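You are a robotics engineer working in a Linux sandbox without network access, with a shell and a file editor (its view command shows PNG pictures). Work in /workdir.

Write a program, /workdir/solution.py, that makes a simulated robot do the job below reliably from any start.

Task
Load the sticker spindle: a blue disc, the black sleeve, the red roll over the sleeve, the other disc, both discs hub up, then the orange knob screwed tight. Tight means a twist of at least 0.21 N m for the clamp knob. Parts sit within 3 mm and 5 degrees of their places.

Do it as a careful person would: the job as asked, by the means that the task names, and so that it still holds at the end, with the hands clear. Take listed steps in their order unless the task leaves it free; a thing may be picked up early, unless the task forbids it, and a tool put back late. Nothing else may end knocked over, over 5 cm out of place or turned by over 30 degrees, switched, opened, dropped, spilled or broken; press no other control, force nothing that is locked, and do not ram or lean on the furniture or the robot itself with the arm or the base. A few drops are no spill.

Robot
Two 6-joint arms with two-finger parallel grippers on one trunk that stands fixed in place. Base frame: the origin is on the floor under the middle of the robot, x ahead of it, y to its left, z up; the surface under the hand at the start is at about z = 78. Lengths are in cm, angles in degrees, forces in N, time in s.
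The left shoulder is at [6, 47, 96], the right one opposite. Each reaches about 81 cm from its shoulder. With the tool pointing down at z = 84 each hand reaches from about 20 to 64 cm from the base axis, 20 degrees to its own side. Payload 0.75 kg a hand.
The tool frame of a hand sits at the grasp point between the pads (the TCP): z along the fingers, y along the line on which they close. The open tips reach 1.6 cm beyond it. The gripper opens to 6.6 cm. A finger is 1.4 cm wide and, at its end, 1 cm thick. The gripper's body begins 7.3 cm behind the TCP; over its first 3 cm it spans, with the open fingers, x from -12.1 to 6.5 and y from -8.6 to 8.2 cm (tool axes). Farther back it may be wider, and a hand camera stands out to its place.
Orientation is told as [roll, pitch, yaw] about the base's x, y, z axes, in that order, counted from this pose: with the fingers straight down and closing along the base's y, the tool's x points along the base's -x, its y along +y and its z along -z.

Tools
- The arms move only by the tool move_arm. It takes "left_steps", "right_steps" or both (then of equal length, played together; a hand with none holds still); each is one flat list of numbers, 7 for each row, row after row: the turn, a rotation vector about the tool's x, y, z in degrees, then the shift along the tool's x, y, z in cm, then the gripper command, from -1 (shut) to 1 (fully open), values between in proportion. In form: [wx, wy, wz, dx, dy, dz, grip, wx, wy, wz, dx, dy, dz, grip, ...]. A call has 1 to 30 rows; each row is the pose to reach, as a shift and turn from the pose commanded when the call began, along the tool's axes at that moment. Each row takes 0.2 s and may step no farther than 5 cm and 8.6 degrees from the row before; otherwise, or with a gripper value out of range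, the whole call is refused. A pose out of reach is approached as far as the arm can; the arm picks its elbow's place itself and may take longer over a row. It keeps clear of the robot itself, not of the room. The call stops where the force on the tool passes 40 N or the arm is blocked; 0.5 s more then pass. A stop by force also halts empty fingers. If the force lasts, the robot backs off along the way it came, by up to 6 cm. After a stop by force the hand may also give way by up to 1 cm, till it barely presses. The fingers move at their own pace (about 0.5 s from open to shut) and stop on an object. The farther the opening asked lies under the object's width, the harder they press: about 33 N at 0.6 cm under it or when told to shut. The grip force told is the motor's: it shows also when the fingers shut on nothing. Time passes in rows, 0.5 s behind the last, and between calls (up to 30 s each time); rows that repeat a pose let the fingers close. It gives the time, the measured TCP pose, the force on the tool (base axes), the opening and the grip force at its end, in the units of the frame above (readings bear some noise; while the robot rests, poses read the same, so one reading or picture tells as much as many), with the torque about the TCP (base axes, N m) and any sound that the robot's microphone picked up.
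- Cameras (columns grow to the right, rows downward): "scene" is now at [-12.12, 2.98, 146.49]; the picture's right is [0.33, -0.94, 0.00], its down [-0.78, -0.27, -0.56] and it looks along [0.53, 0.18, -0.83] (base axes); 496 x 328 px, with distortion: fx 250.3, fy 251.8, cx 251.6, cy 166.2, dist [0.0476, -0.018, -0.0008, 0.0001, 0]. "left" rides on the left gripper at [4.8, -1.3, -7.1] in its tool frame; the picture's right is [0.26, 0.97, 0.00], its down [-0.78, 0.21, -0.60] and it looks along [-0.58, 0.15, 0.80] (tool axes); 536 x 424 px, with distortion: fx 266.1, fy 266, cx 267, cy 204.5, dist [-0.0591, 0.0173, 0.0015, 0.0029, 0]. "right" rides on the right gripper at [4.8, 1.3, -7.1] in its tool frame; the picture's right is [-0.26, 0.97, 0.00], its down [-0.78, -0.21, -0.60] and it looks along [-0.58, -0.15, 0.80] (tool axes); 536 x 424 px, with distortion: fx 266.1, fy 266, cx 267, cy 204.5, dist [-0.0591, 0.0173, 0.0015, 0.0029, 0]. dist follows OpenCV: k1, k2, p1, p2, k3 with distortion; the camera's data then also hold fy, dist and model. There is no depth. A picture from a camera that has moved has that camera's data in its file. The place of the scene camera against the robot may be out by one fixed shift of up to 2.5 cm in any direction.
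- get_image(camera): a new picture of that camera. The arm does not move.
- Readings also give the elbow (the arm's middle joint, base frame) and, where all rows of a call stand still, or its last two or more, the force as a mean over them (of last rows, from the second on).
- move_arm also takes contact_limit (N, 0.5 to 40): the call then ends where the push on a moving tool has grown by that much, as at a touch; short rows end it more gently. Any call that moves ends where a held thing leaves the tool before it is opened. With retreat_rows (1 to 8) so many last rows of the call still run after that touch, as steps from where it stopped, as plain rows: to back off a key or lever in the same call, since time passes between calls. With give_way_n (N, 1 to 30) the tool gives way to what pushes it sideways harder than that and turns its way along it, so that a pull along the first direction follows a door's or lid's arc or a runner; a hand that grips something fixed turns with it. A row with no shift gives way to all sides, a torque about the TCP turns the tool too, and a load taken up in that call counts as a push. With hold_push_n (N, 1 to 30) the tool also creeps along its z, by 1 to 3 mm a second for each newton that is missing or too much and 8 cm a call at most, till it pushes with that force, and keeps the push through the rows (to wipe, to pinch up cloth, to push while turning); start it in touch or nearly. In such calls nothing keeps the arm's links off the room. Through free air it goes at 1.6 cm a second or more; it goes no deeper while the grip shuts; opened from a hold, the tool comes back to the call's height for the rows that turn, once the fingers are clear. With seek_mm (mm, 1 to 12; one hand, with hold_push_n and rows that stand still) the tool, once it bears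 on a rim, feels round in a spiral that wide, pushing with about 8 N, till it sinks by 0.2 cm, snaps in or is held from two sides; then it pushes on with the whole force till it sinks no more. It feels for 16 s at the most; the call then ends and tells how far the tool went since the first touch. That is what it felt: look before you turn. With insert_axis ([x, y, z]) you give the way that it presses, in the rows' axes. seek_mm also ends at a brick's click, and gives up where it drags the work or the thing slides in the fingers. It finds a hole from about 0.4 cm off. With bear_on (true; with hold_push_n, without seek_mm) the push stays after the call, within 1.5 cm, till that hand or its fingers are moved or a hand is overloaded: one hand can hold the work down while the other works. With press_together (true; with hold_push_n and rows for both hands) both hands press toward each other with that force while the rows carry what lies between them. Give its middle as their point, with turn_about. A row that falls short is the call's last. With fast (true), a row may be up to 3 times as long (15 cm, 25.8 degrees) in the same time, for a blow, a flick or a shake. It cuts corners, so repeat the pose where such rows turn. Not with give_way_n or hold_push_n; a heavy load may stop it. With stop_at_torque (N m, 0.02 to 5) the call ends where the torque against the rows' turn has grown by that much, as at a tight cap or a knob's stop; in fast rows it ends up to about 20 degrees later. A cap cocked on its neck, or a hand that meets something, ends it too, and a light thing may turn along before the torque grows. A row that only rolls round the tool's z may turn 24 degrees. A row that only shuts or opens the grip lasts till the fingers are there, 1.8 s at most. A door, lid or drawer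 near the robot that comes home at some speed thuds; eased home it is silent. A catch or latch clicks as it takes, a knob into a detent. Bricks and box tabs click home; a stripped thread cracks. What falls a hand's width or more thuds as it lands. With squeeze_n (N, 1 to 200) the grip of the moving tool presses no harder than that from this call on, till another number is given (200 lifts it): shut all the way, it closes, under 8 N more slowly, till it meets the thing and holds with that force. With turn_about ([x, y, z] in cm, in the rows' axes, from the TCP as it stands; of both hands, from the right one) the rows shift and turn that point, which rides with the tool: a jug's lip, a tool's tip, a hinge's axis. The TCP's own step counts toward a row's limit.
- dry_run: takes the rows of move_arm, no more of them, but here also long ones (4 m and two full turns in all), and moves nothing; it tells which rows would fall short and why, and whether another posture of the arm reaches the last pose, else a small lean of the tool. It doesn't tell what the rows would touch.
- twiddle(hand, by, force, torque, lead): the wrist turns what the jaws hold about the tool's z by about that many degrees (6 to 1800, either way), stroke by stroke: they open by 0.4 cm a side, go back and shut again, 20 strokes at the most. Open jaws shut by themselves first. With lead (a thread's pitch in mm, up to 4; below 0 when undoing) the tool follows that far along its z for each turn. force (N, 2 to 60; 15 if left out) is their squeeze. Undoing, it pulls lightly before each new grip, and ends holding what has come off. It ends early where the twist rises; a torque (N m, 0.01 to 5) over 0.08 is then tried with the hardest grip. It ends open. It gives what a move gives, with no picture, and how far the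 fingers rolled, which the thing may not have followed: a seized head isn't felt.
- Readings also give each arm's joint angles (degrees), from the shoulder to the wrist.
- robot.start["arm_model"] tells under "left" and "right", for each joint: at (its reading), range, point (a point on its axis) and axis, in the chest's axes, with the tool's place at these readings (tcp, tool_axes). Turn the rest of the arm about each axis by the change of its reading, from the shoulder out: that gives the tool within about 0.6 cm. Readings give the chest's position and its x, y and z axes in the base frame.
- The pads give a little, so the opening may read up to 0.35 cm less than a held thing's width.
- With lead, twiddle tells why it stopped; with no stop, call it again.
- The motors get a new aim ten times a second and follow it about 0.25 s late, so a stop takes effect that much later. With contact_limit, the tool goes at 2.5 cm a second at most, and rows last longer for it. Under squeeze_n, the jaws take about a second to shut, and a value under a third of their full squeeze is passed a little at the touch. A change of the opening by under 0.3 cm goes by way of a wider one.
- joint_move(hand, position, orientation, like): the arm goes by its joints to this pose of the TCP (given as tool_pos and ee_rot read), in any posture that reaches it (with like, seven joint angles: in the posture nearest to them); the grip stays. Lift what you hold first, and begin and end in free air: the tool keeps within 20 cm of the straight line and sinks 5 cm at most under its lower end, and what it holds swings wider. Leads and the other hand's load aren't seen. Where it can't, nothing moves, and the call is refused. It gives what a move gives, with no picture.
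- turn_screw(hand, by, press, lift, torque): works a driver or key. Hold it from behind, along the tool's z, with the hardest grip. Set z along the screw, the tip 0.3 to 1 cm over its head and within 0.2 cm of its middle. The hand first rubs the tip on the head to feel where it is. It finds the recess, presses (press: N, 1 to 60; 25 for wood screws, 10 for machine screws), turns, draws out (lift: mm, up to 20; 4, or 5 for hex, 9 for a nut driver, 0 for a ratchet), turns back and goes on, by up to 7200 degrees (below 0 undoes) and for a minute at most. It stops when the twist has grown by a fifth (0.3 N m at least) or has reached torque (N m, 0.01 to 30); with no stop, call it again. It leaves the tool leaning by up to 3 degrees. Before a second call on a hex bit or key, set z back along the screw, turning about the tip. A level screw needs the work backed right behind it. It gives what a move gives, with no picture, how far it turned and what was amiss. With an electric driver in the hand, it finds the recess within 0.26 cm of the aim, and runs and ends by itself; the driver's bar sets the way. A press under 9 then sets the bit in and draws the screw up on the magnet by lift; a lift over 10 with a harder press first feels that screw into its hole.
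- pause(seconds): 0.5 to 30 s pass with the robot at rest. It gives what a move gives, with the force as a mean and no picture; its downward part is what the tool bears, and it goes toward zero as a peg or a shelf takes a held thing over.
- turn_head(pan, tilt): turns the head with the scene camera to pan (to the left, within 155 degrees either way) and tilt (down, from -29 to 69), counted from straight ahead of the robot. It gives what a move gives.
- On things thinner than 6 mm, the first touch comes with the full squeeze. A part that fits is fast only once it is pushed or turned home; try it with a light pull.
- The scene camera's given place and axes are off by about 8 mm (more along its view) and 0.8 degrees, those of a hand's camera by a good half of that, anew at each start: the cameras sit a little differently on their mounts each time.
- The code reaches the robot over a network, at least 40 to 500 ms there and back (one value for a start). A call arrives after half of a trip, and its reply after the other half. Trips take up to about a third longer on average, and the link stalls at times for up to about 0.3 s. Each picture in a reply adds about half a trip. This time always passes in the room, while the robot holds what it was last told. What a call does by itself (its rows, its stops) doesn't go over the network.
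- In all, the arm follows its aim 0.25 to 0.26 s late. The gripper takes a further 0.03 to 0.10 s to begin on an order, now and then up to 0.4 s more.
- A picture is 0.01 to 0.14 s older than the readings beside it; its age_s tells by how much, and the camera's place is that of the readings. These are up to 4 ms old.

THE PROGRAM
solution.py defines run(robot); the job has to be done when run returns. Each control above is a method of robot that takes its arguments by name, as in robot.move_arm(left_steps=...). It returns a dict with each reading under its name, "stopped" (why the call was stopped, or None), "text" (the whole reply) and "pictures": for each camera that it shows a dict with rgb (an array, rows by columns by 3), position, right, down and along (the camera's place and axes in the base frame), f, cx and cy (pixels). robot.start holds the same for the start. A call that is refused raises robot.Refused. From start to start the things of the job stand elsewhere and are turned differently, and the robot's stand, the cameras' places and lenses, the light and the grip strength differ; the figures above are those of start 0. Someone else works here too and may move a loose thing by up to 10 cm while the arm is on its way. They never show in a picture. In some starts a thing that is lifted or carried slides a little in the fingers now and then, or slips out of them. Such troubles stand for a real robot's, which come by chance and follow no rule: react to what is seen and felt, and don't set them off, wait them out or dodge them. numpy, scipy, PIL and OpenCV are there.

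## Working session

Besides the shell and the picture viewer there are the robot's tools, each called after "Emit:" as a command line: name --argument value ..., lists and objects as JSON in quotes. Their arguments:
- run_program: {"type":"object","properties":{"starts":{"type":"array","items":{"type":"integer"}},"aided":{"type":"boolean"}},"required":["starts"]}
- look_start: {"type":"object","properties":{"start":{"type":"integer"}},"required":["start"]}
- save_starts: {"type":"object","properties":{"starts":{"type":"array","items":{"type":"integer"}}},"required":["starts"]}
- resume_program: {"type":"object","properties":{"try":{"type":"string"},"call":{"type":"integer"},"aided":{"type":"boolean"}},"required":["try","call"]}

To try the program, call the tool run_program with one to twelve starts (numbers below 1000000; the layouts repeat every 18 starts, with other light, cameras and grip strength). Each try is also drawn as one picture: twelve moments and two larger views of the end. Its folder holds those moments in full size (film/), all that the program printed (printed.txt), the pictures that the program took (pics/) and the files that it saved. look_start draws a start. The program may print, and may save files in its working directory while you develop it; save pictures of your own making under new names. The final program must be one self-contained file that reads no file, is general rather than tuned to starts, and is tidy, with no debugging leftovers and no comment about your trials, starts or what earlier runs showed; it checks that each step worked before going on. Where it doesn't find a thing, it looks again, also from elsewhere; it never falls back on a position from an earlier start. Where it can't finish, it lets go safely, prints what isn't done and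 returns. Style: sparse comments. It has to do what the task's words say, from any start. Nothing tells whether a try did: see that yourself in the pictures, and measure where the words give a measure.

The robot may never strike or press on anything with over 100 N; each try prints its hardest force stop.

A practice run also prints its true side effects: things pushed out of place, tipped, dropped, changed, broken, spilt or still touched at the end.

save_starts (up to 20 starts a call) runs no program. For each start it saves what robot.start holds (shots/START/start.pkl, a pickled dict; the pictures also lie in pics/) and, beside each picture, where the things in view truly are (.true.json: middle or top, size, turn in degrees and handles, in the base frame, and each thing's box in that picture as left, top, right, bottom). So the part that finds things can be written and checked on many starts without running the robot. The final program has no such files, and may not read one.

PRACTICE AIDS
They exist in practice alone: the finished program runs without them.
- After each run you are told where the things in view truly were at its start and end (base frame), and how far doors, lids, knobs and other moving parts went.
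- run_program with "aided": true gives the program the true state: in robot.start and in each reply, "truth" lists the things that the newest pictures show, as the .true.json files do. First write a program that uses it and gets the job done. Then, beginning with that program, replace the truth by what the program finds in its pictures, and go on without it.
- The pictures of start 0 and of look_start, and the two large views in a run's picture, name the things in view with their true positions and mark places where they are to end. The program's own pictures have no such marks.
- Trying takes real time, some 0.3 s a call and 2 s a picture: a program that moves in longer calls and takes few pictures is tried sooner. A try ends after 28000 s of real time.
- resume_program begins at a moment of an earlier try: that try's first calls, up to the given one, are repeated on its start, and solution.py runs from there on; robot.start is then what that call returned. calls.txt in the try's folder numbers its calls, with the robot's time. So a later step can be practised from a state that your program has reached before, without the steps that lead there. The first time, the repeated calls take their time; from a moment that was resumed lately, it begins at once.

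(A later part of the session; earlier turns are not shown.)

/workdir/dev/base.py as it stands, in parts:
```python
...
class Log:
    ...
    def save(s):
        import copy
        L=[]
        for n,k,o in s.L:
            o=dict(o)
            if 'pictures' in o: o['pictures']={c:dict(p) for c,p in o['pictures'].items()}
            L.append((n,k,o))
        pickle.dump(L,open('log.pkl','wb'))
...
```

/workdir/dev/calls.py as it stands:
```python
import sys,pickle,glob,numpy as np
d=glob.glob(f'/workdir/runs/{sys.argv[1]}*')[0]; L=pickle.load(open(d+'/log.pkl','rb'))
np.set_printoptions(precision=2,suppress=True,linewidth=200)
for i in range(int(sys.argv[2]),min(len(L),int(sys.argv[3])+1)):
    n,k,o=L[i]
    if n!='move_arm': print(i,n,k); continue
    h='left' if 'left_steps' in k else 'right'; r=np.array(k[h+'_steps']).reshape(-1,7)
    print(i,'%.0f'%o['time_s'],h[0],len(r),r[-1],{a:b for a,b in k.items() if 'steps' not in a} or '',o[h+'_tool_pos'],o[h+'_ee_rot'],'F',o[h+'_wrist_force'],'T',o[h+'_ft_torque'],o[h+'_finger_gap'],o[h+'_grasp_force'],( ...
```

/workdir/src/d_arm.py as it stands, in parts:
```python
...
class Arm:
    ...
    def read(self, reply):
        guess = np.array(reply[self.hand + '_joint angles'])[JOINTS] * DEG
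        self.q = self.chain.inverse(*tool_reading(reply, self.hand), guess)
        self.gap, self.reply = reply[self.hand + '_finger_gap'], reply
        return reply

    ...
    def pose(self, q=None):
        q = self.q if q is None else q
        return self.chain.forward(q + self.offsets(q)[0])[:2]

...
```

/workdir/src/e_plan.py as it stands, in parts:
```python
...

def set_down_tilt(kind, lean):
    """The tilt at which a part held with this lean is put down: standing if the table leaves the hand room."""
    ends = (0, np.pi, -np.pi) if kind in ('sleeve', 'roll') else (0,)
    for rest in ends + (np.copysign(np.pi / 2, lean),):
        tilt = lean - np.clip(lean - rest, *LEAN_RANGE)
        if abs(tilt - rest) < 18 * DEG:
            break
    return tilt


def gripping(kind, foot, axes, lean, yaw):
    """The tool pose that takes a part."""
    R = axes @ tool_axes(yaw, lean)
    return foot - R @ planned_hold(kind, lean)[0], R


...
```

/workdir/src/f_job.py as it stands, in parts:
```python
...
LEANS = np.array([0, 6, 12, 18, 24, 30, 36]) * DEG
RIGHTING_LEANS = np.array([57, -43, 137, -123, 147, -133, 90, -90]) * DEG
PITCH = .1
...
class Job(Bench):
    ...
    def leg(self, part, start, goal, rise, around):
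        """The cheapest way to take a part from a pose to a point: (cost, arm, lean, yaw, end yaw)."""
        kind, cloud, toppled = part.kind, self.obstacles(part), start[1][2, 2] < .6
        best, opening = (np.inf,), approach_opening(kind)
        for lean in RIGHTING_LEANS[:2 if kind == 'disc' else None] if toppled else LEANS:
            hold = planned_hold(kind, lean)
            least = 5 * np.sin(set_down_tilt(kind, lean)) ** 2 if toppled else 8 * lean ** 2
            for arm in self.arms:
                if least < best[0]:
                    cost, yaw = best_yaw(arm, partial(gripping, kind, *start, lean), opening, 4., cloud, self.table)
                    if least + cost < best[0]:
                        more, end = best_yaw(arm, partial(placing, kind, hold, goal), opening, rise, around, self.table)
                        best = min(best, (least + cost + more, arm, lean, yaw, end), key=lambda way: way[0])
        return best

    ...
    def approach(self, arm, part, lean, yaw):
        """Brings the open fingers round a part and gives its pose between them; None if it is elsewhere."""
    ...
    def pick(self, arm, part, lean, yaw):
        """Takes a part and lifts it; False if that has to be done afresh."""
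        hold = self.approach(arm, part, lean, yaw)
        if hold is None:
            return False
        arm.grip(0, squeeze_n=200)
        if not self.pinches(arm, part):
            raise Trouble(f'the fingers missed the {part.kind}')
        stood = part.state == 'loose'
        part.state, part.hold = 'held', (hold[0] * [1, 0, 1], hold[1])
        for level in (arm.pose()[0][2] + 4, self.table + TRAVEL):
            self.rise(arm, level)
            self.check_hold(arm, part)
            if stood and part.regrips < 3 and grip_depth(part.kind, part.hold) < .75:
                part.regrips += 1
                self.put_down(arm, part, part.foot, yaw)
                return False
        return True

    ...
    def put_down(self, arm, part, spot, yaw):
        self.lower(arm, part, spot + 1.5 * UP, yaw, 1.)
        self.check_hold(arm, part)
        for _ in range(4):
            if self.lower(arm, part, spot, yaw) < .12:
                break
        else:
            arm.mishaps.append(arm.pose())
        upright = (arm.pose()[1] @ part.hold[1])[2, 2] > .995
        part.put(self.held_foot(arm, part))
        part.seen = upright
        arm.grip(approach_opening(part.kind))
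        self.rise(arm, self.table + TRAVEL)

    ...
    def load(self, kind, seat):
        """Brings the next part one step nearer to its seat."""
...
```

Emit:
run_program --starts '[1,2,3,4,6,9,11,12,13,14,15,16]'

```text
start 1: the program ran to its end; ended at 391 s after 267 calls; force stops 0; side effects: none; picture: runs/031_start1/film.png
truly, at the start (base frame, cm): guide disc middle [38.3, 13.4, 78.9], turned 74.0 degrees; core sleeve middle [32.6, -15.4, 80.2], turned -51.0 degrees; sticker roll middle [47.1, -24.5, 80.8], turned -126.0 degrees; guide disc middle [51.5, 8.5, 78.9], turned -95.0 degrees; clamp knob middle [34.3, -10.1, 78.9], turned 71.0 degrees; parcel scale tare button middle [57.6, -25.0, 84.4], slid to -0.0 (shut 0.0, open 0.2); parcel scale middle [69.5, -19.0, 97.0], turned -90.0 degrees; rubber stamp middle [66.0, -46.0, 90.9], turned -80.0 degrees
truly, at the end (base frame, cm): guide disc middle [42.2, -7.5, 86.5], turned 74.0 degrees; sticker roll middle [42.4, -7.4, 82.6], turned -112.0 degrees; guide disc middle [42.3, -7.5, 80.3], turned -109.0 degrees; clamp knob middle [42.2, -7.5, 88.3], turned 35.0 degrees; parcel scale tare button middle [57.6, -25.0, 84.4], slid to -0.0 (shut 0.0, open 0.2)
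truly, parts that move: parcel scale tare button slides from 0 (shut) to 2 (open) mm: -0 at the start, -0 to -0 on the way, -0 at the end; mode dial turns from -40 (shut) to 40 (open) degrees: -40 at the start, -40 to -40 on the way, -40 at the end; undo key slides from 0 (shut) to 3 (open) mm: -0 at the start, -0 to -0 on the way, -0 at the end; feed key slides from 0 (shut) to 3 (open) mm: -0 at the start, -0 to -0 on the way, -0 at the end; print key slides from 0 (shut) to 3 (open) mm: -0 at the start, -0 to -0 on the way, -0 at the end
Trying again: dropped for the test
The spindle is loaded and the knob is tight.

start 2: the program ran to its end; ended at 406 s after 283 calls; force stops 0; side effects: spool knob on the floor; picture: runs/031_start2/film.png
truly, at the start (base frame, cm): guide disc middle [37.2, 18.2, 78.9], turned 151.0 degrees; core sleeve middle [52.5, 16.6, 80.2], turned 74.0 degrees; sticker roll middle [42.9, -6.5, 80.8], turned 164.0 degrees; guide disc middle [54.5, 26.9, 78.9], turned -105.0 degrees; clamp knob middle [39.3, 3.4, 78.9], turned -65.0 degrees; parcel scale tare button middle [62.6, -10.0, 84.4], slid to -0.0 (shut 0.0, open 0.2)
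truly, at the end (base frame, cm): guide disc middle [47.2, 7.5, 80.3], turned 151.0 degrees; sticker roll middle [47.2, 7.4, 82.6], turned 179.0 degrees; guide disc middle [47.2, 7.4, 86.5], turned -136.0 degrees; clamp knob middle [32.7, 30.4, 1.4], turned 78.0 degrees
truly, parts that move: parcel scale tare button slides from 0 (shut) to 2 (open) mm: -0 at the start, -0 to -0 on the way, -0 at the end; feed key slides from 0 (shut) to 3 (open) mm: -0 at the start, -0 to -0 on the way, -0 at the end; mode dial turns from -40 (shut) to 40 (open) degrees: -40 at the start, -40 to -40 on the way, -40 at the end; undo key slides from 0 (shut) to 3 (open) mm: -0 at the start, -0 to -0 on the way, -0 at the end; print key slides from 0 (shut) to 3 (open) mm: -0 at the start, -0 to -0 on the way, -0 at the end
Trying again: dropped for the test
Stopped: the knob was not found
Not done: the knob is not fitted, the knob is not tight

start 3: the program ran to its end; ended at 360 s after 221 calls; force stops 0; side effects: none; picture: runs/031_start3/film.png
truly, at the start (base frame, cm): guide disc middle [34.1, 11.9, 78.9], turned -85.0 degrees; core sleeve middle [51.3, 7.3, 80.2], turned 89.0 degrees; sticker roll middle [35.0, -16.0, 80.8], turned -152.0 degrees; guide disc middle [46.5, 15.8, 78.9], turned -167.0 degrees; clamp knob middle [27.0, -6.6, 78.9], turned 104.0 degrees; parcel scale tare button middle [52.6, -20.0, 84.4], slid to -0.0 (shut 0.0, open 0.2); parcel scale middle [64.5, -14.0, 97.0], turned -90.0 degrees; rubber stamp middle [61.0, -41.0, 90.9], turned -80.0 degrees
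truly, at the end (base frame, cm): guide disc middle [37.2, -2.5, 80.3], turned -102.0 degrees; sticker roll middle [37.3, -2.5, 82.6], turned -136.0 degrees; guide disc middle [37.2, -2.5, 86.5], turned 164.0 degrees; clamp knob middle [30.9, -0.4, 78.9], turned -165.0 degrees; parcel scale tare button middle [52.6, -20.0, 84.4], slid to -0.0 (shut 0.0, open 0.2)
truly, parts that move: parcel scale tare button slides from 0 (shut) to 2 (open) mm: -0 at the start, -0 to -0 on the way, -0 at the end; feed key slides from 0 (shut) to 3 (open) mm: -0 at the start, -0 to -0 on the way, -0 at the end; mode dial turns from -40 (shut) to 40 (open) degrees: -40 at the start, -40 to -40 on the way, -40 at the end; undo key slides from 0 (shut) to 3 (open) mm: -0 at the start, -0 to -0 on the way, -0 at the end; printer lid turns from 0 (shut) to 105 (open) degrees: -0 at the start, -0 to -0 on the way, -0 at the end; print key slides from 0 (shut) to 3 (open) mm: -0 at the start, -0 to -0 on the way, -0 at the end
Trying again: dropped for the test
Trying again: there is no room to take the knob
Trying again: there is no room to take the knob
Trying again: there is no room to take the knob
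Trying again: there is no room to take the knob
Trying again: there is no room to take the knob
Trying again: there is no room to take the knob
Trying again: there is no room to take the knob
Trying again: there is no room to take the knob
Trying again: there is no room to take the knob
Stopped: there is no room to take the knob
Not done: the knob is not fitted, the knob is not tight

start 4: the program ran to its end; ended at 782 s after 430 calls; force stops 0; side effects: none; picture: runs/031_start4/film.png
truly, at the start (base frame, cm): guide disc middle [39.8, 24.5, 78.9], turned -92.0 degrees; core sleeve middle [37.1, -13.0, 80.2], turned -135.0 degrees; sticker roll middle [28.3, -16.2, 80.8], turned -28.0 degrees; guide disc middle [40.1, 12.5, 78.9], turned 107.0 degrees; clamp knob middle [48.6, 4.7, 78.9], turned 121.0 degrees; parcel scale tare button middle [52.6, -20.0, 84.4], slid to -0.0 (shut 0.0, open 0.2)
truly, at the end (base frame, cm): guide disc middle [37.1, -2.5, 86.5], turned -122.0 degrees; sticker roll middle [37.2, -2.5, 82.6], turned -29.0 degrees; guide disc middle [37.2, -2.5, 80.3], turned 91.0 degrees; clamp knob middle [37.2, -2.5, 88.3], turned 53.0 degrees; parcel scale tare button middle [52.6, -20.0, 84.4], slid to -0.0 (shut 0.0, open 0.2); rubber stamp middle [61.0, -41.0, 90.9], turned -80.0 degrees
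truly, parts that move: parcel scale tare button slides from 0 (shut) to 2 (open) mm: -0 at the start, -0 to -0 on the way, -0 at the end; undo key slides from 0 (shut) to 3 (open) mm: -0 at the start, -0 to -0 on the way, -0 at the end; print key slides from 0 (shut) to 3 (open) mm: -0 at the start, -0 to -0 on the way, -0 at the end; mode dial turns from -40 (shut) to 40 (open) degrees: -40 at the start, -40 to -40 on the way, -40 at the end; feed key slides from 0 (shut) to 3 (open) mm: -0 at the start, -0 to -0 on the way, -0 at the end; printer lid turns from 0 (shut) to 105 (open) degrees: -0 at the start, -0 to -0 on the way, -0 at the end
Trying again: dropped for the test
The spindle is loaded and the knob is tight.

start 6: the program ran to its end; ended at 533 s after 289 calls; force stops 0; side effects: none; picture: runs/031_start6/film.png
truly, at the start (base frame, cm): guide disc middle [30.6, 25.7, 78.9], turned 117.0 degrees; core sleeve middle [45.5, -7.1, 80.2], turned 64.0 degrees; sticker roll middle [37.4, 0.9, 80.8], turned -75.0 degrees; guide disc middle [44.9, 25.3, 78.9], turned 13.0 degrees; clamp knob middle [29.1, 3.4, 78.9], turned -104.0 degrees; parcel scale tare button middle [52.6, -5.0, 84.4], slid to -0.0 (shut 0.0, open 0.2); parcel scale middle [64.5, 1.0, 97.0], turned -90.0 degrees; rubber stamp middle [61.0, -26.0, 90.9], turned -80.0 degrees
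truly, at the end (base frame, cm): guide disc middle [37.3, 12.5, 80.3], turned 117.0 degrees; sticker roll middle [37.3, 12.6, 82.6], turned -59.0 degrees; guide disc middle [37.2, 12.5, 86.5], turned -2.0 degrees; rubber stamp middle [61.0, -26.0, 90.9], turned -80.0 degrees
truly, parts that move: parcel scale tare button slides from 0 (shut) to 2 (open) mm: -0 at the start, -0 to -0 on the way, -0 at the end; mode dial turns from -40 (shut) to 40 (open) degrees: -40 at the start, -40 to -40 on the way, -40 at the end; undo key slides from 0 (shut) to 3 (open) mm: -0 at the start, -0 to -0 on the way, -0 at the end; feed key slides from 0 (shut) to 3 (open) mm: -0 at the start, -0 to -0 on the way, -0 at the end; print key slides from 0 (shut) to 3 (open) mm: -0 at the start, -0 to -0 on the way, -0 at the end; terminal power switch turns from -12 (shut) to 12 (open) degrees: 12 at the start, 12 to 12 on the way, 12 at the end
Trying again: dropped for the test
Stopped: the knob was not found
Not done: the knob is not fitted, the knob is not tight

start 9: the program ran to its end; ended at 501 s after 295 calls; force stops 0; side effects: spool knob on the floor; picture: runs/031_start9/film.png
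truly, at the start (base frame, cm): guide disc middle [42.5, 18.4, 78.9], turned 27.0 degrees; core sleeve middle [39.9, -2.8, 80.2], turned 101.0 degrees; sticker roll middle [53.1, -4.8, 80.8], turned -95.0 degrees; guide disc middle [56.7, 20.0, 78.9], turned -5.0 degrees; clamp knob middle [38.8, -12.9, 78.9], turned 73.0 degrees; parcel scale tare button middle [62.6, -10.0, 84.4], slid to -0.0 (shut 0.0, open 0.2)
truly, at the end (base frame, cm): guide disc middle [47.1, 7.5, 80.3], turned 28.0 degrees; sticker roll middle [47.3, 7.5, 82.6], turned -95.0 degrees; guide disc middle [47.2, 7.5, 86.5], turned -21.0 degrees
truly, parts that move: parcel scale tare button slides from 0 (shut) to 2 (open) mm: -0 at the start, -0 to -0 on the way, -0 at the end; mode dial turns from -40 (shut) to 40 (open) degrees: -40 at the start, -40 to -40 on the way, -40 at the end; undo key slides from 0 (shut) to 3 (open) mm: -0 at the start, -0 to -0 on the way, -0 at the end; feed key slides from 0 (shut) to 3 (open) mm: -0 at the start, -0 to -0 on the way, -0 at the end; print key slides from 0 (shut) to 3 (open) mm: -0 at the start, -0 to -0 on the way, -0 at the end
Trying again: dropped for the test
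Stopped: the knob was not found
Not done: the knob is not fitted, the knob is not tight

start 11: the program ran to its end; ended at 568 s after 369 calls; force stops 1, the hardest at 47 N; side effects: none; picture: runs/031_start11/film.png
truly, at the start (base frame, cm): guide disc middle [36.5, 16.4, 78.9], turned 154.0 degrees; core sleeve middle [51.2, 11.4, 80.2], turned 165.0 degrees; sticker roll middle [44.5, -8.3, 80.8], turned 27.0 degrees; guide disc middle [43.1, 30.2, 78.9], turned -163.0 degrees; clamp knob middle [36.7, -9.8, 78.9], turned -151.0 degrees; parcel scale tare button middle [57.6, -15.0, 84.4], slid to -0.0 (shut 0.0, open 0.2)
truly, at the end (base frame, cm): guide disc middle [42.2, 2.5, 80.3], turned 155.0 degrees; sticker roll middle [42.2, 2.5, 82.6], turned 45.0 degrees; guide disc middle [42.2, 2.5, 86.5], turned -179.0 degrees; clamp knob middle [42.2, 2.5, 88.3], turned 81.0 degrees
truly, parts that move: parcel scale tare button slides from 0 (shut) to 2 (open) mm: -0 at the start, -0 to -0 on the way, -0 at the end; mode dial turns from -40 (shut) to 40 (open) degrees: -40 at the start, -40 to -40 on the way, -40 at the end; feed key slides from 0 (shut) to 3 (open) mm: -0 at the start, -0 to -0 on the way, -0 at the end; undo key slides from 0 (shut) to 3 (open) mm: -0 at the start, -0 to -0 on the way, -0 at the end
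Trying again: dropped for the test
Trying again: the fingers missed the knob
The spindle is loaded and the knob is tight.

start 12: the program ran to its end; ended at 482 s after 307 calls; force stops 0; side effects: none; picture: runs/031_start12/film.png
truly, at the start (base frame, cm): guide disc middle [38.8, 20.9, 78.9], turned -160.0 degrees; core sleeve middle [32.8, 2.7, 80.2], turned -179.0 degrees; sticker roll middle [38.3, 9.0, 80.8], turned -6.0 degrees; guide disc middle [50.5, 13.0, 78.9], turned -1.0 degrees; clamp knob middle [46.2, -22.5, 78.9], turned -42.0 degrees; parcel scale tare button middle [57.6, -20.0, 84.4], slid to -0.0 (shut 0.0, open 0.2); parcel scale middle [69.5, -14.0, 97.0], turned -90.0 degrees
truly, at the end (base frame, cm): guide disc middle [42.2, -2.5, 86.5], turned -173.0 degrees; sticker roll middle [42.1, -2.4, 82.6], turned -16.0 degrees; guide disc middle [42.1, -2.5, 80.3], turned -31.0 degrees; clamp knob middle [42.2, -2.5, 88.3], turned -161.0 degrees; parcel scale tare button middle [57.6, -20.0, 84.4], slid to -0.0 (shut 0.0, open 0.2)
truly, parts that move: parcel scale tare button slides from 0 (shut) to 2 (open) mm: -0 at the start, -0 to -0 on the way, -0 at the end; mode dial turns from -40 (shut) to 40 (open) degrees: -40 at the start, -40 to -40 on the way, -40 at the end; feed key slides from 0 (shut) to 3 (open) mm: -0 at the start, -0 to -0 on the way, -0 at the end; undo key slides from 0 (shut) to 3 (open) mm: -0 at the start, -0 to -0 on the way, -0 at the end; print key slides from 0 (shut) to 3 (open) mm: -0 at the start, -0 to -0 on the way, -0 at the end
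Trying again: dropped for the test
The spindle is loaded and the knob is tight.

start 13: the program ran to its end; ended at 466 s after 275 calls; force stops 0; side effects: none; picture: runs/031_start13/film.png
truly, at the start (base frame, cm): guide disc middle [34.3, 21.5, 78.9], turned -132.0 degrees; core sleeve middle [30.7, 12.1, 80.2], turned 87.0 degrees; sticker roll middle [34.3, -9.8, 80.8], turned -117.0 degrees; guide disc middle [47.4, 16.7, 78.9], turned 21.0 degrees; clamp knob middle [27.3, -5.5, 78.9], turned -99.0 degrees; parcel scale tare button middle [52.6, -15.0, 84.4], slid to -0.0 (shut 0.0, open 0.2); parcel scale middle [64.5, -9.0, 97.0], turned -90.0 degrees; rubber stamp middle [61.0, -36.0, 90.9], turned -80.0 degrees
truly, at the end (base frame, cm): guide disc middle [37.2, 2.5, 86.5], turned -147.0 degrees; sticker roll middle [37.3, 2.5, 82.6], turned -98.0 degrees; guide disc middle [37.2, 2.5, 80.3], turned -10.0 degrees; clamp knob middle [37.2, 2.5, 88.3], turned -123.0 degrees; parcel scale tare button middle [52.6, -15.0, 84.4], slid to -0.0 (shut 0.0, open 0.2); rubber stamp middle [61.0, -36.0, 90.9], turned -80.0 degrees
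truly, parts that move: parcel scale tare button slides from 0 (shut) to 2 (open) mm: -0 at the start, -0 to -0 on the way, -0 at the end; feed key slides from 0 (shut) to 3 (open) mm: -0 at the start, -0 to -0 on the way, -0 at the end; mode dial turns from -40 (shut) to 40 (open) degrees: -40 at the start, -40 to -40 on the way, -40 at the end; undo key slides from 0 (shut) to 3 (open) mm: -0 at the start, -0 to -0 on the way, -0 at the end; print key slides from 0 (shut) to 3 (open) mm: -0 at the start, -0 to -0 on the way, -0 at the end
Trying again: the right arm was stopped on its way up
Trying again: dropped for the test
The spindle is loaded and the knob is tight.

start 14: the program ran to its end; ended at 1995 s after 1147 calls; force stops 1, the hardest at 42 N; side effects: none; picture: runs/031_start14/film.png
truly, at the start (base frame, cm): guide disc middle [46.2, 22.7, 78.9], turned 69.0 degrees; core sleeve middle [37.1, 22.9, 80.2], turned 141.0 degrees; sticker roll middle [53.3, -4.8, 80.8], turned 79.0 degrees; guide disc middle [56.1, 35.3, 78.9], turned -164.0 degrees; clamp knob middle [56.1, 21.6, 78.9], turned 145.0 degrees; parcel scale tare button middle [62.6, -5.0, 84.4], slid to -0.0 (shut 0.0, open 0.2)
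truly, at the end (base frame, cm): guide disc middle [47.2, 12.5, 80.3], turned 55.0 degrees; sticker roll middle [47.3, 12.6, 82.6], turned 65.0 degrees; guide disc middle [47.2, 12.5, 86.5], turned 166.0 degrees; clamp knob middle [47.2, 12.5, 88.3], turned -131.0 degrees
truly, parts that move: parcel scale tare button slides from 0 (shut) to 2 (open) mm: -0 at the start, -0 to -0 on the way, -0 at the end; undo key slides from 0 (shut) to 3 (open) mm: -0 at the start, -0 to -0 on the way, -0 at the end; mode dial turns from -40 (shut) to 40 (open) degrees: -40 at the start, -40 to -40 on the way, -40 at the end; print key slides from 0 (shut) to 3 (open) mm: -0 at the start, -0 to -0 on the way, -0 at the end; terminal power switch turns from -12 (shut) to 12 (open) degrees: 12 at the start, 12 to 12 on the way, 12 at the end; feed key slides from 0 (shut) to 3 (open) mm: -0 at the start, -0 to -0 on the way, -0 at the end
Trying again: dropped for the test
The spindle is loaded and the knob is tight.

start 15: the program ran to its end; ended at 402 s after 270 calls; force stops 0; side effects: none; picture: runs/031_start15/film.png
truly, at the start (base frame, cm): guide disc middle [43.1, 27.8, 78.9], turned -95.0 degrees; core sleeve middle [38.2, -13.3, 80.2], turned 68.0 degrees; sticker roll middle [47.9, -11.5, 80.8], turned -105.0 degrees; guide disc middle [46.3, 16.3, 78.9], turned -103.0 degrees; clamp knob middle [37.5, -18.8, 78.9], turned 159.0 degrees; parcel scale tare button middle [57.6, -15.0, 84.4], slid to -0.0 (shut 0.0, open 0.2); rubber stamp middle [66.0, -36.0, 90.9], turned -80.0 degrees; parcel scale middle [69.5, -9.0, 97.0], turned -90.0 degrees
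truly, at the end (base frame, cm): guide disc middle [42.2, 2.5, 86.5], turned -111.0 degrees; sticker roll middle [42.3, 2.5, 82.6], turned -91.0 degrees; guide disc middle [42.2, 2.5, 80.3], turned -118.0 degrees; clamp knob middle [42.2, 2.5, 88.3], turned 44.0 degrees
truly, parts that move: parcel scale tare button slides from 0 (shut) to 2 (open) mm: -0 at the start, -0 to -0 on the way, -0 at the end
Trying again: dropped for the test
The spindle is loaded and the knob is tight.

start 16: the program ran to its end; ended at 422 s after 258 calls; force stops 0; side effects: none; picture: runs/031_start16/film.png
truly, at the start (base frame, cm): guide disc middle [32.7, 8.3, 78.9], turned -170.0 degrees; core sleeve middle [28.1, -21.1, 80.2], turned -46.0 degrees; sticker roll middle [38.2, -19.1, 80.8], turned 179.0 degrees; guide disc middle [34.0, 25.0, 78.9], turned -129.0 degrees; clamp knob middle [43.8, -7.9, 78.9], turned -67.0 degrees; parcel scale tare button middle [52.6, -20.0, 84.4], slid to -0.0 (shut 0.0, open 0.2); parcel scale middle [64.5, -14.0, 97.0], turned -90.0 degrees; rubber stamp middle [61.0, -41.0, 90.9], turned -80.0 degrees
truly, at the end (base frame, cm): guide disc middle [37.3, -2.5, 80.3], turned -168.0 degrees; sticker roll middle [37.3, -2.4, 82.6], turned -166.0 degrees; guide disc middle [37.3, -2.5, 86.5], turned -142.0 degrees; clamp knob middle [37.2, -2.5, 88.3], turned 28.0 degrees; parcel scale tare button middle [52.6, -20.0, 84.4], slid to -0.0 (shut 0.0, open 0.2); rubber stamp middle [61.0, -41.0, 90.9], turned -80.0 degrees
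truly, parts that move: parcel scale tare button slides from 0 (shut) to 2 (open) mm: -0 at the start, -0 to -0 on the way, -0 at the end; feed key slides from 0 (shut) to 3 (open) mm: -0 at the start, -0 to -0 on the way, -0 at the end
Trying again: dropped for the test
The spindle is loaded and the knob is tight.
```

```bash
cd /workdir && cp dev/final_1.py solution.py; for d in $(ls -d runs/031_* | sort -V); do echo "== $d unwinds $(grep -c UNWIND $d/trace.txt)"; sed -n '/DROP/,$p' $d/trace.txt | grep -E "DROP|route|PRINT|AGAIN|STOP " | grep -v "STOP.*torque" | cut -c1-110 | head -24; done
```

```text
== runs/031_start1 unwinds 0
[176 236] DROP knob [-7.17 -2.05  6.06]
[178 239] PRINT Trying again: dropped for the test
[182 243] route knob 0.48 right [12. 15. 45.] None
[267 391] PRINT The spindle is loaded and the knob is tight.
== runs/031_start2 unwinds 0
[166 201] DROP knob [-9.79 -1.56  6.14]
[169 205] PRINT Trying again: dropped for the test
[281 399] PRINT Stopped: the knob was not found
[283 406] PRINT Not done: the knob is not fitted, the knob is not tight
== runs/031_start3 unwinds 0
[186 302] DROP knob [-9.76 -3.27  6.13]
[188 305] PRINT Trying again: dropped for the test
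[192 311] PRINT Trying again: there is no room to take the knob
[195 315] PRINT Trying again: there is no room to take the knob
[198 320] PRINT Trying again: there is no room to take the knob
[201 325] PRINT Trying again: there is no room to take the knob
[204 330] PRINT Trying again: there is no room to take the knob
[207 334] PRINT Trying again: there is no room to take the knob
[210 339] PRINT Trying again: there is no room to take the knob
[213 344] PRINT Trying again: there is no room to take the knob
[216 348] PRINT Trying again: there is no room to take the knob
[219 353] PRINT Stopped: there is no room to take the knob
[221 360] PRINT Not done: the knob is not fitted, the knob is not tight
== runs/031_start4 unwinds 0
[166 221] DROP knob [11.66  6.51  7.65]
[168 224] PRINT Trying again: dropped for the test
[172 228] route knob 0.52 left [   6. -180.  -60.] None
[176 237] AGAIN knob
[176 237] route knob 6.73 left [ 147.  -30. -105.] [26.    6.   78.03]
[205 296] route knob 0.54 left [ -43. -180.  -30.] [32.   14.   78.04]
[209 306] AGAIN knob
[213 318] route knob 0.82 left [ -43. -180.  -30.] [32.   14.   78.01]
[217 329] AGAIN knob
[221 340] route knob 0.79 left [ -43. -180.  -30.] [32.   14.   77.98]
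[225 351] AGAIN knob
[229 362] route knob 0.69 left [ -43. -180.  -30.] [32.   14.   77.96]
[233 372] AGAIN knob
[237 383] route knob 0.80 left [ -43. -180.  -30.] [30.   14.   77.96]
[241 394] AGAIN knob
[245 405] route knob 0.83 left [ -43. -180.  -30.] [30.   14.   77.95]
[249 415] AGAIN knob
[253 426] route knob 0.79 left [ -43. -180.  -30.] [30.   14.   77.94]
[257 437] AGAIN knob
[261 448] route knob 0.82 left [ -43. -180.  -30.] [30.   14.   77.94]
[265 458] AGAIN knob
[269 469] route knob 0.85 left [ -43. -180.  -30.] [30.   14.   77.93]
[273 480] AGAIN knob
[277 492] route knob 0.87 left [ -43. -180.  -30.] [30.   14.   77.93]
== runs/031_start6 unwinds 0
[176 290] DROP knob [-8.52 -8.51  6.12]
[178 294] PRINT Trying again: dropped for the test
[287 524] PRINT Stopped: the knob was not found
[289 532] PRINT Not done: the knob is not fitted, the knob is not tight
== runs/031_start9 unwinds 0
[175 257] DROP knob [ -8.17 -21.09   9.07]
[177 260] PRINT Trying again: dropped for the test
[293 493] PRINT Stopped: the knob was not found
[295 501] PRINT Not done: the knob is not fitted, the knob is not tight
== runs/031_start11 unwinds 0
[181 238] DROP knob [ -4.97 -11.71   6.52]
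[183 242] PRINT Trying again: dropped for the test
[187 248] route knob 7.16 right [147. 150.  45.] [32.    4.   78.08]
[211 297] route knob 5.14 right [137.   0.  45.] [32.   14.   78.04]
[235 344] route knob 0.90 left [ 57. -15. -45.] [32.    4.   78.08]
[246 363] STOP stopped in row 1 (left hand): the force on the tool passed its limit a ['stops so far: 1, the h
[246 363] PRINT Trying again: the fingers missed the knob
[249 368] route knob 1.14 left [ -43. -180. -120.] [32.    4.   77.97]
[269 405] route knob 0.11 left [  6. -45. -45.] None
[300 442] STOP stopped in row 6 (left hand): the force on the tool changed by as much ['stops so far: 1, the h
[369 568] PRINT The spindle is loaded and the knob is tight.
== runs/031_start12 unwinds 0
[163 233] DROP knob [  3.75 -20.56   6.91]
[165 236] PRINT Trying again: dropped for the test
[169 240] route knob 11.96 right [-123. -165.   90.] [ 34.   -14.    77.86]
[175 252] STOP stopped in row 6 (right hand): the force on the tool changed by as muc []
[195 282] route knob 0.90 right [ -43. -180.  -30.] [ 34.   -14.    77.88]
[219 328] route knob 0.21 right [ 6. 45. 45.] None
[239 353] STOP stopped in row 4 (right hand): the force on the tool changed by as muc []
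[247 364] STOP stopped in row 8 (right hand): the force on the tool changed by as muc []
[307 482] PRINT The spindle is loaded and the knob is tight.
== runs/031_start13 unwinds 0
[187 286] DROP knob [-12.07  -2.72   6.77]
[190 291] PRINT Trying again: dropped for the test
[194 299] route knob 0.13 left [  0. -30. -60.] None
[213 329] STOP stopped in row 6 (left hand): the force on the tool changed by as much []
[215 338] STOP stopped in row 3 (left hand): it sank and bears again, or is held from ['the left tool went sin
[275 466] PRINT The spindle is loaded and the knob is tight.
== runs/031_start14 unwinds 1
[173 240] DROP knob [ 5.63 11.01  7.67]
[176 244] PRINT Trying again: dropped for the test
[180 248] route knob 5.10 left [147.  15. -30.] [36.    0.   77.73]
[203 293] route knob 1.64 right [57. 15. 45.] [36.  14.  77.7]
[211 312] STOP stopped in row 6 (right hand): the force on the tool changed by as muc []
[212 314] STOP stopped in row 4 (right hand): the force on the tool changed by as muc []
[215 318] STOP stopped in row 2 (right hand): the force on the tool passed its limit  ['stops so far: 1, the h
[217 319] AGAIN knob
[217 319] route knob 4.94 left [147.   0. -30.] [36.  14.  77.7]
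[245 373] route knob 5.02 left [ 90.   0. -60.] [36.    0.   77.71]
[260 395] STOP stopped in row 2 (left hand): the force on the tool changed by as much ['stops so far: 1, the h
[262 396] STOP stopped in row 3 (left hand): the force on the tool changed by as much ['stops so far: 1, the h
[269 411] route knob 3.13 right [ -43. -180.  120.] [36.  -6.  77.7]
[274 424] AGAIN knob
[278 433] route knob 4.41 right [ -43. -180.  165.] [40.    0.   77.71]
[282 443] AGAIN knob
[286 453] route knob 3.49 right [ -43. -180.  135.] [38.   -6.   77.73]
[290 464] AGAIN knob
[294 474] route knob 5.00 left [ 90.   0. -60.] [36.    0.   77.76]
[312 504] STOP stopped in row 2 (left hand): the force on the tool changed by as much ['stops so far: 1, the h
[320 520] route knob 2.95 right [ -43. -180.  135.] [38.   -4.   77.75]
[325 533] AGAIN knob
[329 543] route knob 5.00 left [ 90.   0. -45.] [36.   16.   77.76]
[356 591] route knob 5.00 left [ 90.   0. -60.] [36.    0.   77.77]
== runs/031_start15 unwinds 0
[165 223] DROP knob [ -4.06 -20.56   7.04]
[167 226] PRINT Trying again: dropped for the test
[171 233] route knob 1.01 right [18. 90. 60.] None
[197 270] STOP stopped in row 4 (left hand): the force on the tool changed by as much []
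[270 402] PRINT The spindle is loaded and the knob is tight.
== runs/031_start16 unwinds 0
[165 247] DROP knob [ 6.98 -4.52  5.5 ]
[167 250] PRINT Trying again: dropped for the test
[171 255] route knob 1.09 right [  6. 150.  60.] None
[258 422] PRINT The spindle is loaded and the knob is tight.
```

```bash
cd /workdir && awk -F'[][ ]' '$2>=205 && $2<=222' runs/031_start4/trace.txt | grep -v -E "disc fitted|roll fitted" | uniq | cut -c1-150; echo; awk -F'[][ ]' '$2>=236 && $2<=248' runs/031_start11/trace.txt | grep -v -E "disc fitted|roll fitted" | uniq | cut -c1-150; python dev/calls.py 031_start11 238 248 | cut -c1-230; sed -n '/DROP/,$p' runs/031_start14/trace.txt | grep -E "route|AGAIN" | cut -c1-90 | tail -52
python - <<'E'
import pickle,numpy as np
from PIL import Image
L=pickle.load(open('/workdir/runs/031_start4/log.pkl','rb'))
ims=[next(iter(o['pictures'].values()))['rgb'] for i,(n,k,o) in enumerate(L) if n=='get_image' and 204<=i<=213]
Image.fromarray(np.hstack(ims[:3])[...,:3].astype(np.uint8)).save('/tmp/k4.png')
E
```

```text
[205 296] left knob lost q 0.45 cover 1.00 [ 1.82 -3.39 -0.  ]
[205 296] astray knob q 0.25 cover 1.00 [36.87 -2.75 87.38] [-0.  0.  1.] gap 9.34 colour 0.00
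[205 296] astray knob q 0.86 cover 1.00 [25.27  3.83 79.62] [ 0.27  0.96 -0.07] gap 0.15 colour 0.98
[205 296] route knob 0.54 left [ -43. -180.  -30.] [32.   14.   78.04]
[207 303] astray knob q 0.00 cover 0.00 [25.29  3.8  79.47] [ 0.27  0.96 -0.07] gap -0.00 colour 0.00
[209 306] left knob fallen q 0.82 cover 1.00 [0.16 0.36 0.22]
[209 306] left knob fallen q 0.57 cover 1.00 [-0.18 -2.19 -0.29]
[209 306] left knob fallen q 0.39 cover 1.00 [-0.18  0.45  0.37]
[209 306] astray knob q 0.72 cover 1.00 [25.41  3.81 79.32] [0.22 0.97 0.11] gap 0.07 colour 0.13
[209 306] astray knob q 0.55 cover 1.00 [25.24  2.92 77.93] [ 0.09 -0.06  0.99] gap -0.16 colour 0.40
[209 306] astray knob q 0.46 cover 1.00 [23.01  2.7  78.56] [-0.69 -0.12  0.71] gap 0.01 colour 0.09
[209 306] astray knob q 0.45 cover 1.00 [26.28 -1.59 79.41] [-0.98 -0.19  0.1 ] gap 0.16 colour 0.43
[209 306] astray knob q 0.16 cover 0.76 [30.   -2.14 78.91] [ 0.51 -0.53  0.68] gap 0.33 colour 0.31
[209 306] AGAIN knob
[213 318] left knob lost q 0.43 cover 1.00 [ 2.23 -2.13 -0.03]
[213 318] astray knob q 0.29 cover 1.00 [36.46 -2.62 87.74] [-0.  0.  1.] gap 9.73 colour 0.00
[213 318] astray knob q 0.86 cover 1.00 [25.28  3.83 79.51] [ 0.25  0.97 -0.05] gap 0.09 colour 0.99
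[213 318] route knob 0.82 left [ -43. -180.  -30.] [32.   14.   78.01]
[215 326] astray knob q 0.00 cover 0.00 [25.3   3.81 79.42] [ 0.25  0.97 -0.05] gap 0.00 colour 0.00
[217 329] left knob fallen q 0.73 cover 1.00 [0.17 0.39 0.21]
[217 329] left knob fallen q 0.51 cover 1.00 [-0.22 -1.96 -0.19]
[217 329] astray knob q 0.75 cover 1.00 [25.42  3.82 79.29] [0.22 0.97 0.11] gap 0.05 colour 0.12
[217 329] astray knob q 0.57 cover 1.00 [25.25  3.02 77.92] [ 0.07 -0.06  1.  ] gap -0.14 colour 0.40
[217 329] astray knob q 0.50 cover 1.00 [22.96  2.58 78.79] [-0.71  0.08  0.7 ] gap 0.24 colour 0.09
[217 329] astray knob q 0.27 cover 0.69 [32.75 -4.73 78.43] [-0.72 -0.11  0.69] gap -0.13 colour 0.32
[217 329] astray knob q 0.44 cover 1.00 [26.29 -1.56 79.4 ] [-0.97 -0.22  0.11] gap 0.17 colour 0.39
[217 329] AGAIN knob
[221 340] left knob lost q 0.45 cover 1.00 [ 2.27 -2.13 -0.02]
[221 340] astray knob q 0.26 cover 1.00 [36.36 -2.76 87.72] [0. 0. 1.] gap 9.74 colour 0.00
[221 340] astray knob q 0.86 cover 1.00 [25.31  3.79 79.51] [ 0.25  0.97 -0.05] gap 0.12 colour 0.99
[221 340] route knob 0.79 left [ -43. -180.  -30.] [32.   14.   77.98]

[237 351] left knob fallen q 0.37 cover 1.00 [-0.15 -0.4   0.04]
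[237 351] left knob fallen q 0.37 cover 1.00 [-0.16 -0.4   0.03]
[237 351] astray knob q 1.00 cover 1.00 [32.07 13.85 79.43] [0.7  0.71 0.03] gap 0.05 colour 1.00
[239 355] left knob fallen q 0.33 cover 1.00 [-0.14 -0.16  0.19]
[239 355] left knob fallen q 0.21 cover 1.00 [0.46 0.5  0.26]
[239 355] astray knob q 0.96 cover 1.00 [32.13 13.83 79.42] [0.7  0.72 0.  ] gap 0.14 colour 0.99
[245 361] in hand knob q 0.96 cover 1.00 [1.07 0.15 2.03] [-0.01  0.01 -0.08] [-0.04  0.04  0.06] gap 4.89
[246 363] STOP stopped in row 1 (left hand): the force on the tool passed its limit a ['stops so far: 1, the hardest at 47 N']
[246 363] PRINT Trying again: the fingers missed the knob
238 355 l 11 [-0.48  0.68  1.37 -3.91  2.2   7.91  0.44]  [32.29, 15.79, 83.4] [-15.4, 29.9, 41.1] F [1.6, -0.4, 3.2] T [0.01, 0.13, -0.16] 4.75 0.0  
239 get_image {'camera': 'left'}
240 356 l 3 [-1.7   1.9   4.3  -0.76 -0.55  0.79  0.44]  [32.57, 15.6, 82.12] [-15.7, 30.6, 36.1] F [-6.3, 3.4, 1.4] T [-0.01, -0.16, 0.15] 4.75 0.2  
241 358 l 6 [-0.06 -0.04 -0.75 -1.14  0.94  1.97  0.44] {'contact_limit': 15} [32.73, 15.62, 80.13] [-15.9, 30.3, 36.3] F [-0.7, 1.5, 7.0] T [0.2, 0.16, -0.06] 4.8 1.3  
242 359 l 2 [ 0.28  0.68  0.77  0.19 -0.47  0.31  0.44]  [32.76, 15.62, 80.12] [-16.1, 30.9, 36.2] F [-7.0, 13.5, 15.2] T [0.53, 0.12, -0.04] 4.86 1.9  
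243 360 l 2 [-0.03 -0.41  0.15 -0.15  0.03  0.39  0.44]  [32.8, 15.59, 80.15] [-16.3, 31.0, 36.1] F [-5.3, 17.4, 23.0] T [0.79, 0.78, -0.38] 4.94 4.4  
244 361 l 2 [-0.57 -0.39  0.37 -0.1   0.23  0.41  0.44]  [32.8, 15.6, 80.12] [-16.1, 30.9, 36.3] F [-5.7, 20.2, 31.7] T [0.93, 1.13, -0.48] 4.89 3.4  
245 get_image {'camera': 'left'}
246 363 l 2 [ 0.  0.  0.  0.  0.  0. -1.] {'squeeze_n': 200} [33.01, 15.3, 80.08] [-16.3, 30.9, 36.9] F [4.1, -5.1, 1.2] T [-0.04, -0.12, 0.21] 4.45 0.0 stopped in row 1 (left hand): the force on the tool passed i 
247 364 l 2 [ 0.  0.  0.  0.  0.  0. -1.]  [32.85, 15.51, 80.04] [-15.9, 30.9, 36.4] F [1.6, -1.1, -0.6] T [0.0, -0.16, 0.14] 2.71 20.9  
248 365 l 2 [0.   0.   0.   0.   0.   0.   0.43]  [32.88, 15.48, 80.11] [-16.0, 30.9, 36.5] F [4.7, -3.0, 1.0] T [-0.08, 0.18, -0.09] 4.6 0.1  
[217 319] AGAIN knob
[217 319] route knob 4.94 left [147.   0. -30.] [36.  14.  77.7]
[245 373] route knob 5.02 left [ 90.   0. -60.] [36.    0.   77.71]
[269 411] route knob 3.13 right [ -43. -180.  120.] [36.  -6.  77.7]
[274 424] AGAIN knob
[278 433] route knob 4.41 right [ -43. -180.  165.] [40.    0.   77.71]
[282 443] AGAIN knob
[286 453] route knob 3.49 right [ -43. -180.  135.] [38.   -6.   77.73]
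[290 464] AGAIN knob
[294 474] route knob 5.00 left [ 90.   0. -60.] [36.    0.   77.76]
[320 520] route knob 2.95 right [ -43. -180.  135.] [38.   -4.   77.75]
[325 533] AGAIN knob
[329 543] route knob 5.00 left [ 90.   0. -45.] [36.   16.   77.76]
[356 591] route knob 5.00 left [ 90.   0. -60.] [36.    0.   77.77]
[379 629] route knob 5.01 left [ 90.   0. -60.] [36.    0.   77.76]
[405 674] route knob 5.00 left [ 90.   0. -45.] [36.   16.   77.77]
[431 720] route knob 5.00 left [ 90.   0. -45.] [36.   16.   77.77]
[455 756] route knob 5.00 left [ 90.   0. -45.] [36.   16.   77.77]
[478 791] route knob 5.00 left [ 90.   0. -45.] [36.   16.   77.77]
[501 826] route knob 5.00 left [ 90.   0. -60.] [36.    0.   77.78]
[524 864] route knob 1.24 right [57. 15. 45.] [36.   14.   77.77]
[529 878] AGAIN knob
[529 878] route knob 5.00 left [ 90.   0. -45.] [36.   16.   77.77]
[557 928] route knob 5.00 left [ 90.   0. -60.] [36.    0.   77.77]
[581 971] route knob 5.00 left [ 90.   0. -45.] [36.   16.   77.78]
[607 1019] route knob 5.00 left [ 90.   0. -45.] [36.   16.   77.78]
[630 1054] route knob 5.00 left [ 90.   0. -45.] [36.   16.   77.79]
[653 1089] route knob 5.00 left [ 90.   0. -60.] [36.    0.   77.79]
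[677 1127] route knob 2.72 right [ -43. -180.  135.] [38.   -4.   77.79]
[682 1141] AGAIN knob
[686 1151] route knob 5.00 left [ 90.   0. -60.] [36.    0.   77.79]
[713 1202] route knob 5.00 left [ 90.   0. -60.] [36.    0.   77.79]
[739 1251] route knob 4.40 right [ -43. -180.  135.] [38.   -4.   77.79]
[743 1262] AGAIN knob
[747 1272] route knob 5.00 left [ 90.   0. -45.] [36.   16.   77.79]
[772 1317] route knob 5.00 left [ 90.   0. -45.] [36.   16.   77.79]
[795 1353] route knob 5.00 left [ 90.   0. -45.] [36.   16.   77.79]
[819 1389] route knob 5.00 left [ 90.   0. -45.] [36.   16.   77.81]
[843 1426] route knob 5.00 left [ 90.   0. -45.] [36.   16.   77.81]
[868 1466] route knob 5.00 left [ 90.   0. -45.] [36.   16.   77.81]
[893 1504] route knob 5.00 left [ 90.   0. -60.] [36.    0.   77.82]
[918 1548] route knob 5.23 left [ 90.   0. -60.] [36.    0.   77.82]
[945 1595] route knob 4.01 right [ -43. -180.  135.] [38.   -4.   77.81]
[950 1610] AGAIN knob
[954 1621] route knob 5.22 left [ 90.   0. -60.] [36.    0.   77.78]
[981 1670] route knob 3.65 right [ -43. -180.  135.] [38.   -4.   77.78]
[986 1684] AGAIN knob
[990 1694] route knob 5.04 left [ 90.   0. -60.] [36.    0.   77.75]
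[1016 1740] route knob 4.01 right [ -43. -180.  135.] [38.   -4.   77.75]
[1021 1755] AGAIN knob
[1021 1755] route knob 2.67 right [ -43. -180.  135.] [38.   -4.   77.75]
[1050 1806] route knob 0.17 left [  6. -60. -45.] None
```

View /tmp/k4.png

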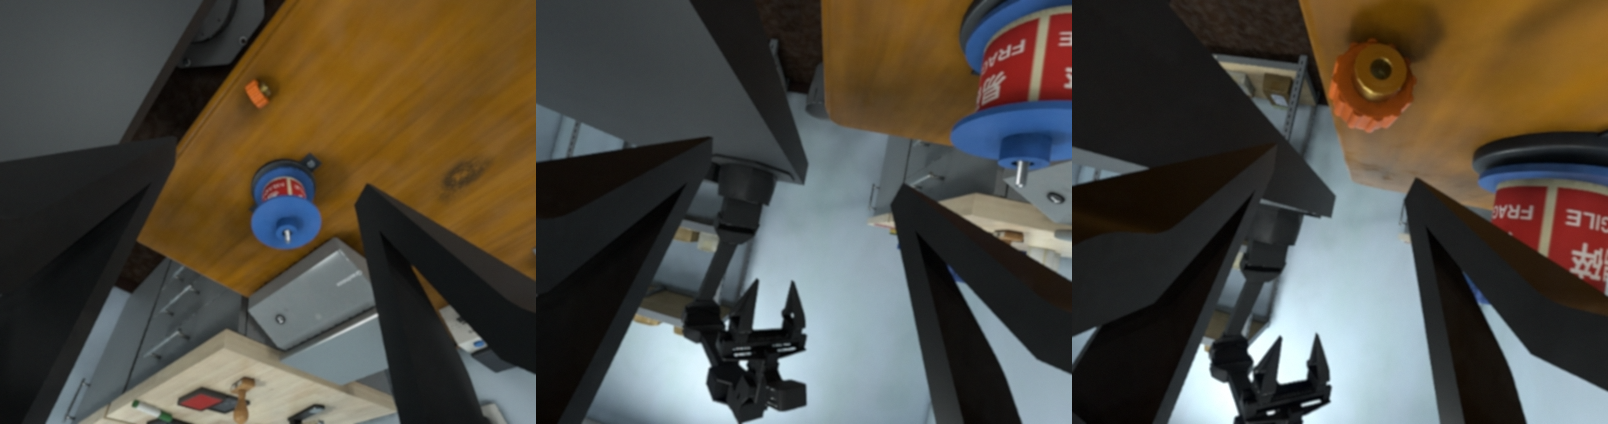

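```bash
cd /workdir && python - <<'E'
def sub(f,a,b):
    s=open(f).read(); assert s.count(a)==1,(f,a,s.count(a)); open(f,'w').write(s.replace(a,b))
sub('src/f_job.py',"""                break
        else:
            arm.mishaps.append(arm.pose())
        upright = (arm.pose()[1] @ part.hold[1])[2, 2] > .995
""","""                break
        upright = (arm.pose()[1] @ part.hold[1])[2, 2] > .995
        if not upright:
            arm.mishaps.append(arm.pose())
""")
sub('src/f_job.py',"""        hold = self.approach(arm, part, lean, yaw)
        if hold is None:
""","""        planned = gripping(part.kind, part.foot, part.axes, lean, yaw)
        hold = self.approach(arm, part, lean, yaw)
        if hold is None:
            arm.mishaps.append(planned)
""")
sub('src/f_job.py',"147, -133, 90, -90]","147, -133, 90, -90, 180]")
sub('src/f_job.py',"""least = 5 * np.sin(set_down_tilt(kind, lean)) ** 2 if toppled else 8 * lean ** 2""",
 """least = 2 * min(abs(set_down_tilt(kind, lean) - end) for end in ends(kind)) ** 2 if toppled else 8 * lean ** 2""")
sub('src/e_plan.py','''def set_down_tilt(kind, lean):''','''def standing_tilts(kind):
    return np.array([0, np.pi, -np.pi] if kind in ('sleeve', 'roll') else [0.])


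def set_down_tilt(kind, lean):''')
sub('src/e_plan.py',"""    ends = (0, np.pi, -np.pi) if kind in ('sleeve', 'roll') else (0,)
    for rest in ends + (np.copysign(np.pi / 2, lean),):
""","""    for rest in (*standing_tilts(kind), *np.copysign([np.pi / 2, np.pi], lean)):
""")
sub('src/f_job.py',"""            least = 2 * min(abs(set_down_tilt(kind, lean) - end) for end in ends(kind)) ** 2 if toppled else 8 * lean ** 2
""","""            least = 2 * min((set_down_tilt(kind, lean) - standing_tilts(kind)) ** 2) if toppled else 8 * lean ** 2
""")
E
grep -n "def astray_fits" -A32 src/f_job.py | cut -c1-150; cat dev/rejob.py | head -40
```

```text
143:    def astray_fits(self, view, part, middle, reach):
144-        """Fits of a part in any pose: as last seen, wherever its colour shows, and on the spindle."""
145-        kind, screens, spread = part.kind, self.screens(part), (1, 1, .6, .15, .15, .15)
146-        if part.state == 'fallen':
147-            yield fit_thing(view, kind, part.foot, part.axes, spread, screens=screens)
148-        if norm((middle - self.spindle.foot)[:2]) < reach and kind == STACK[len(self.stack)][0]:
149-            poses = [(self.axis_point(z), np.eye(3)) for z in np.arange(STACK[len(self.stack)][1], TIP, .2)]
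150-            yield search(view, kind, poses, box((.2, .1), (.2, .1), (0, 1)), (.3, .3, .3, .05, .05, .01), screens, True)
151-        for _, spot in candidates(view, kind, middle, reach, .2, fallen=True)[:4]:
152-            yield search(view, kind, resting_poses(kind, spot), box((1.5, .15), (1.5, .15), (0, 1)), spread, screens)
153-
154-    def sight_astray(self, view, part, middle, reach):
155-        """Finds a part that does not stand upright on the table."""
156-        for fit in self.astray_fits(view, part, middle, reach):
157-            gap = fit.origin[2] + lowest(part.kind, fit.axis) - self.table
158-            trace('astray', part.kind, 'q %.2f cover %.2f' % (fit.quality, fit.cover), fit.origin, fit.axis, 'gap %.2f' % gap, 'colour %.2f' % col
159-            centre = fit.origin + fit.axis * height(part.kind) / 2
160-            twin = any(t.kind == part.kind and norm(t.middle - centre) < 2 for t in self.standing(part))
161-            if fit.quality < .7 or fit.inner_quality < .35 or fit.cover < .45 or twin or not -1 < gap < TIP:
162-                continue
163-            if part.seen and norm(part.middle - centre) < 1 or (
164-                    fit.cover > .85 and colour_share(view, part.kind, fit, self.screens(part)) > .35):
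165-                part.lay(fit.shifted(-gap) if gap < .5 else fit.origin, fit.axis)
166-                part.seen, part.latest = True, part.foot
167-                return True
168-        return False
169-
170-    def look(self, arm, wanted=None):
171-        """Takes a hand picture and returns the things that were found in it."""
172-        view, found = arm.picture(), []
173-        if arm.opening == OPEN and arm.finger_fits < 4:
174-            fit = fit_fingers(view, *arm.pose(view.q), OPEN)
175-            if fit.quality > .7:
import sys,pickle,glob,numpy as np,io,contextlib,cv2
def rejob(run,upto=10**9):
    d=glob.glob(f'/workdir/runs/{run}*')[0]
    L=pickle.load(open(d+'/log.pkl','rb')); src=open(d+'/solution.py').read().split('\nimport pickle, time, traceback')[0]
    G={'trace':lambda *a,**k:None}
    class End(Exception): pass
    class R:
        Refused=KeyError; start=L[0][2]; i=0
        def __getattr__(s,n):
            def f(**k):
                R.i+=1
                if R.i>min(upto,len(L)-1): raise End
                assert L[R.i][0]==n,(R.i,n,L[R.i][0]); return L[R.i][2]
            return f
    exec(src,G); job=G['Job'](R())
    try: job.work()
    except (End,G['Trouble']) as e: print('ended',R.i,e)
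    return job,G,L
def drawmap(job):
    m=job.map; im=np.zeros(m.wood.shape+(3,),np.uint8); im[m.wood>0]=(30,90,130); im[(m.covered>0)&(m.wood>0)]=(30,160,160); im[(m.covered>0)&(m.wood==0)]=(120,120,120)
    im=cv2.resize(im[::-1,::-1],None,fx=7,fy=7,interpolation=cv2.INTER_NEAREST); f=lambda p:(int((59.5-p[1])*7),int((79.5-p[0])*7))
    for p in m.cloud(0): cv2.circle(im,f(p),1,(0,0,255),-1)
    for t in job.standing(): cv2.circle(im,f(t.foot),int(7*{'disc':4,'roll':2.8,'spindle':4.4}.get(t.kind,1.3)),(255,255,0) if t.seen else (255,0,255),1)
    return im
if __name__=='__main__':
    ims=[]
    for a in sys.argv[1:]:
        job,G,L=rejob(a.split(':')[0],int(a.split(':')[1])); ims.append(drawmap(job))
        for t in job.standing(): print(t.kind,t.state,t.seen,t.foot.round(1))
    cv2.imwrite('/workdir/dev/z.png',np.hstack(ims))
```

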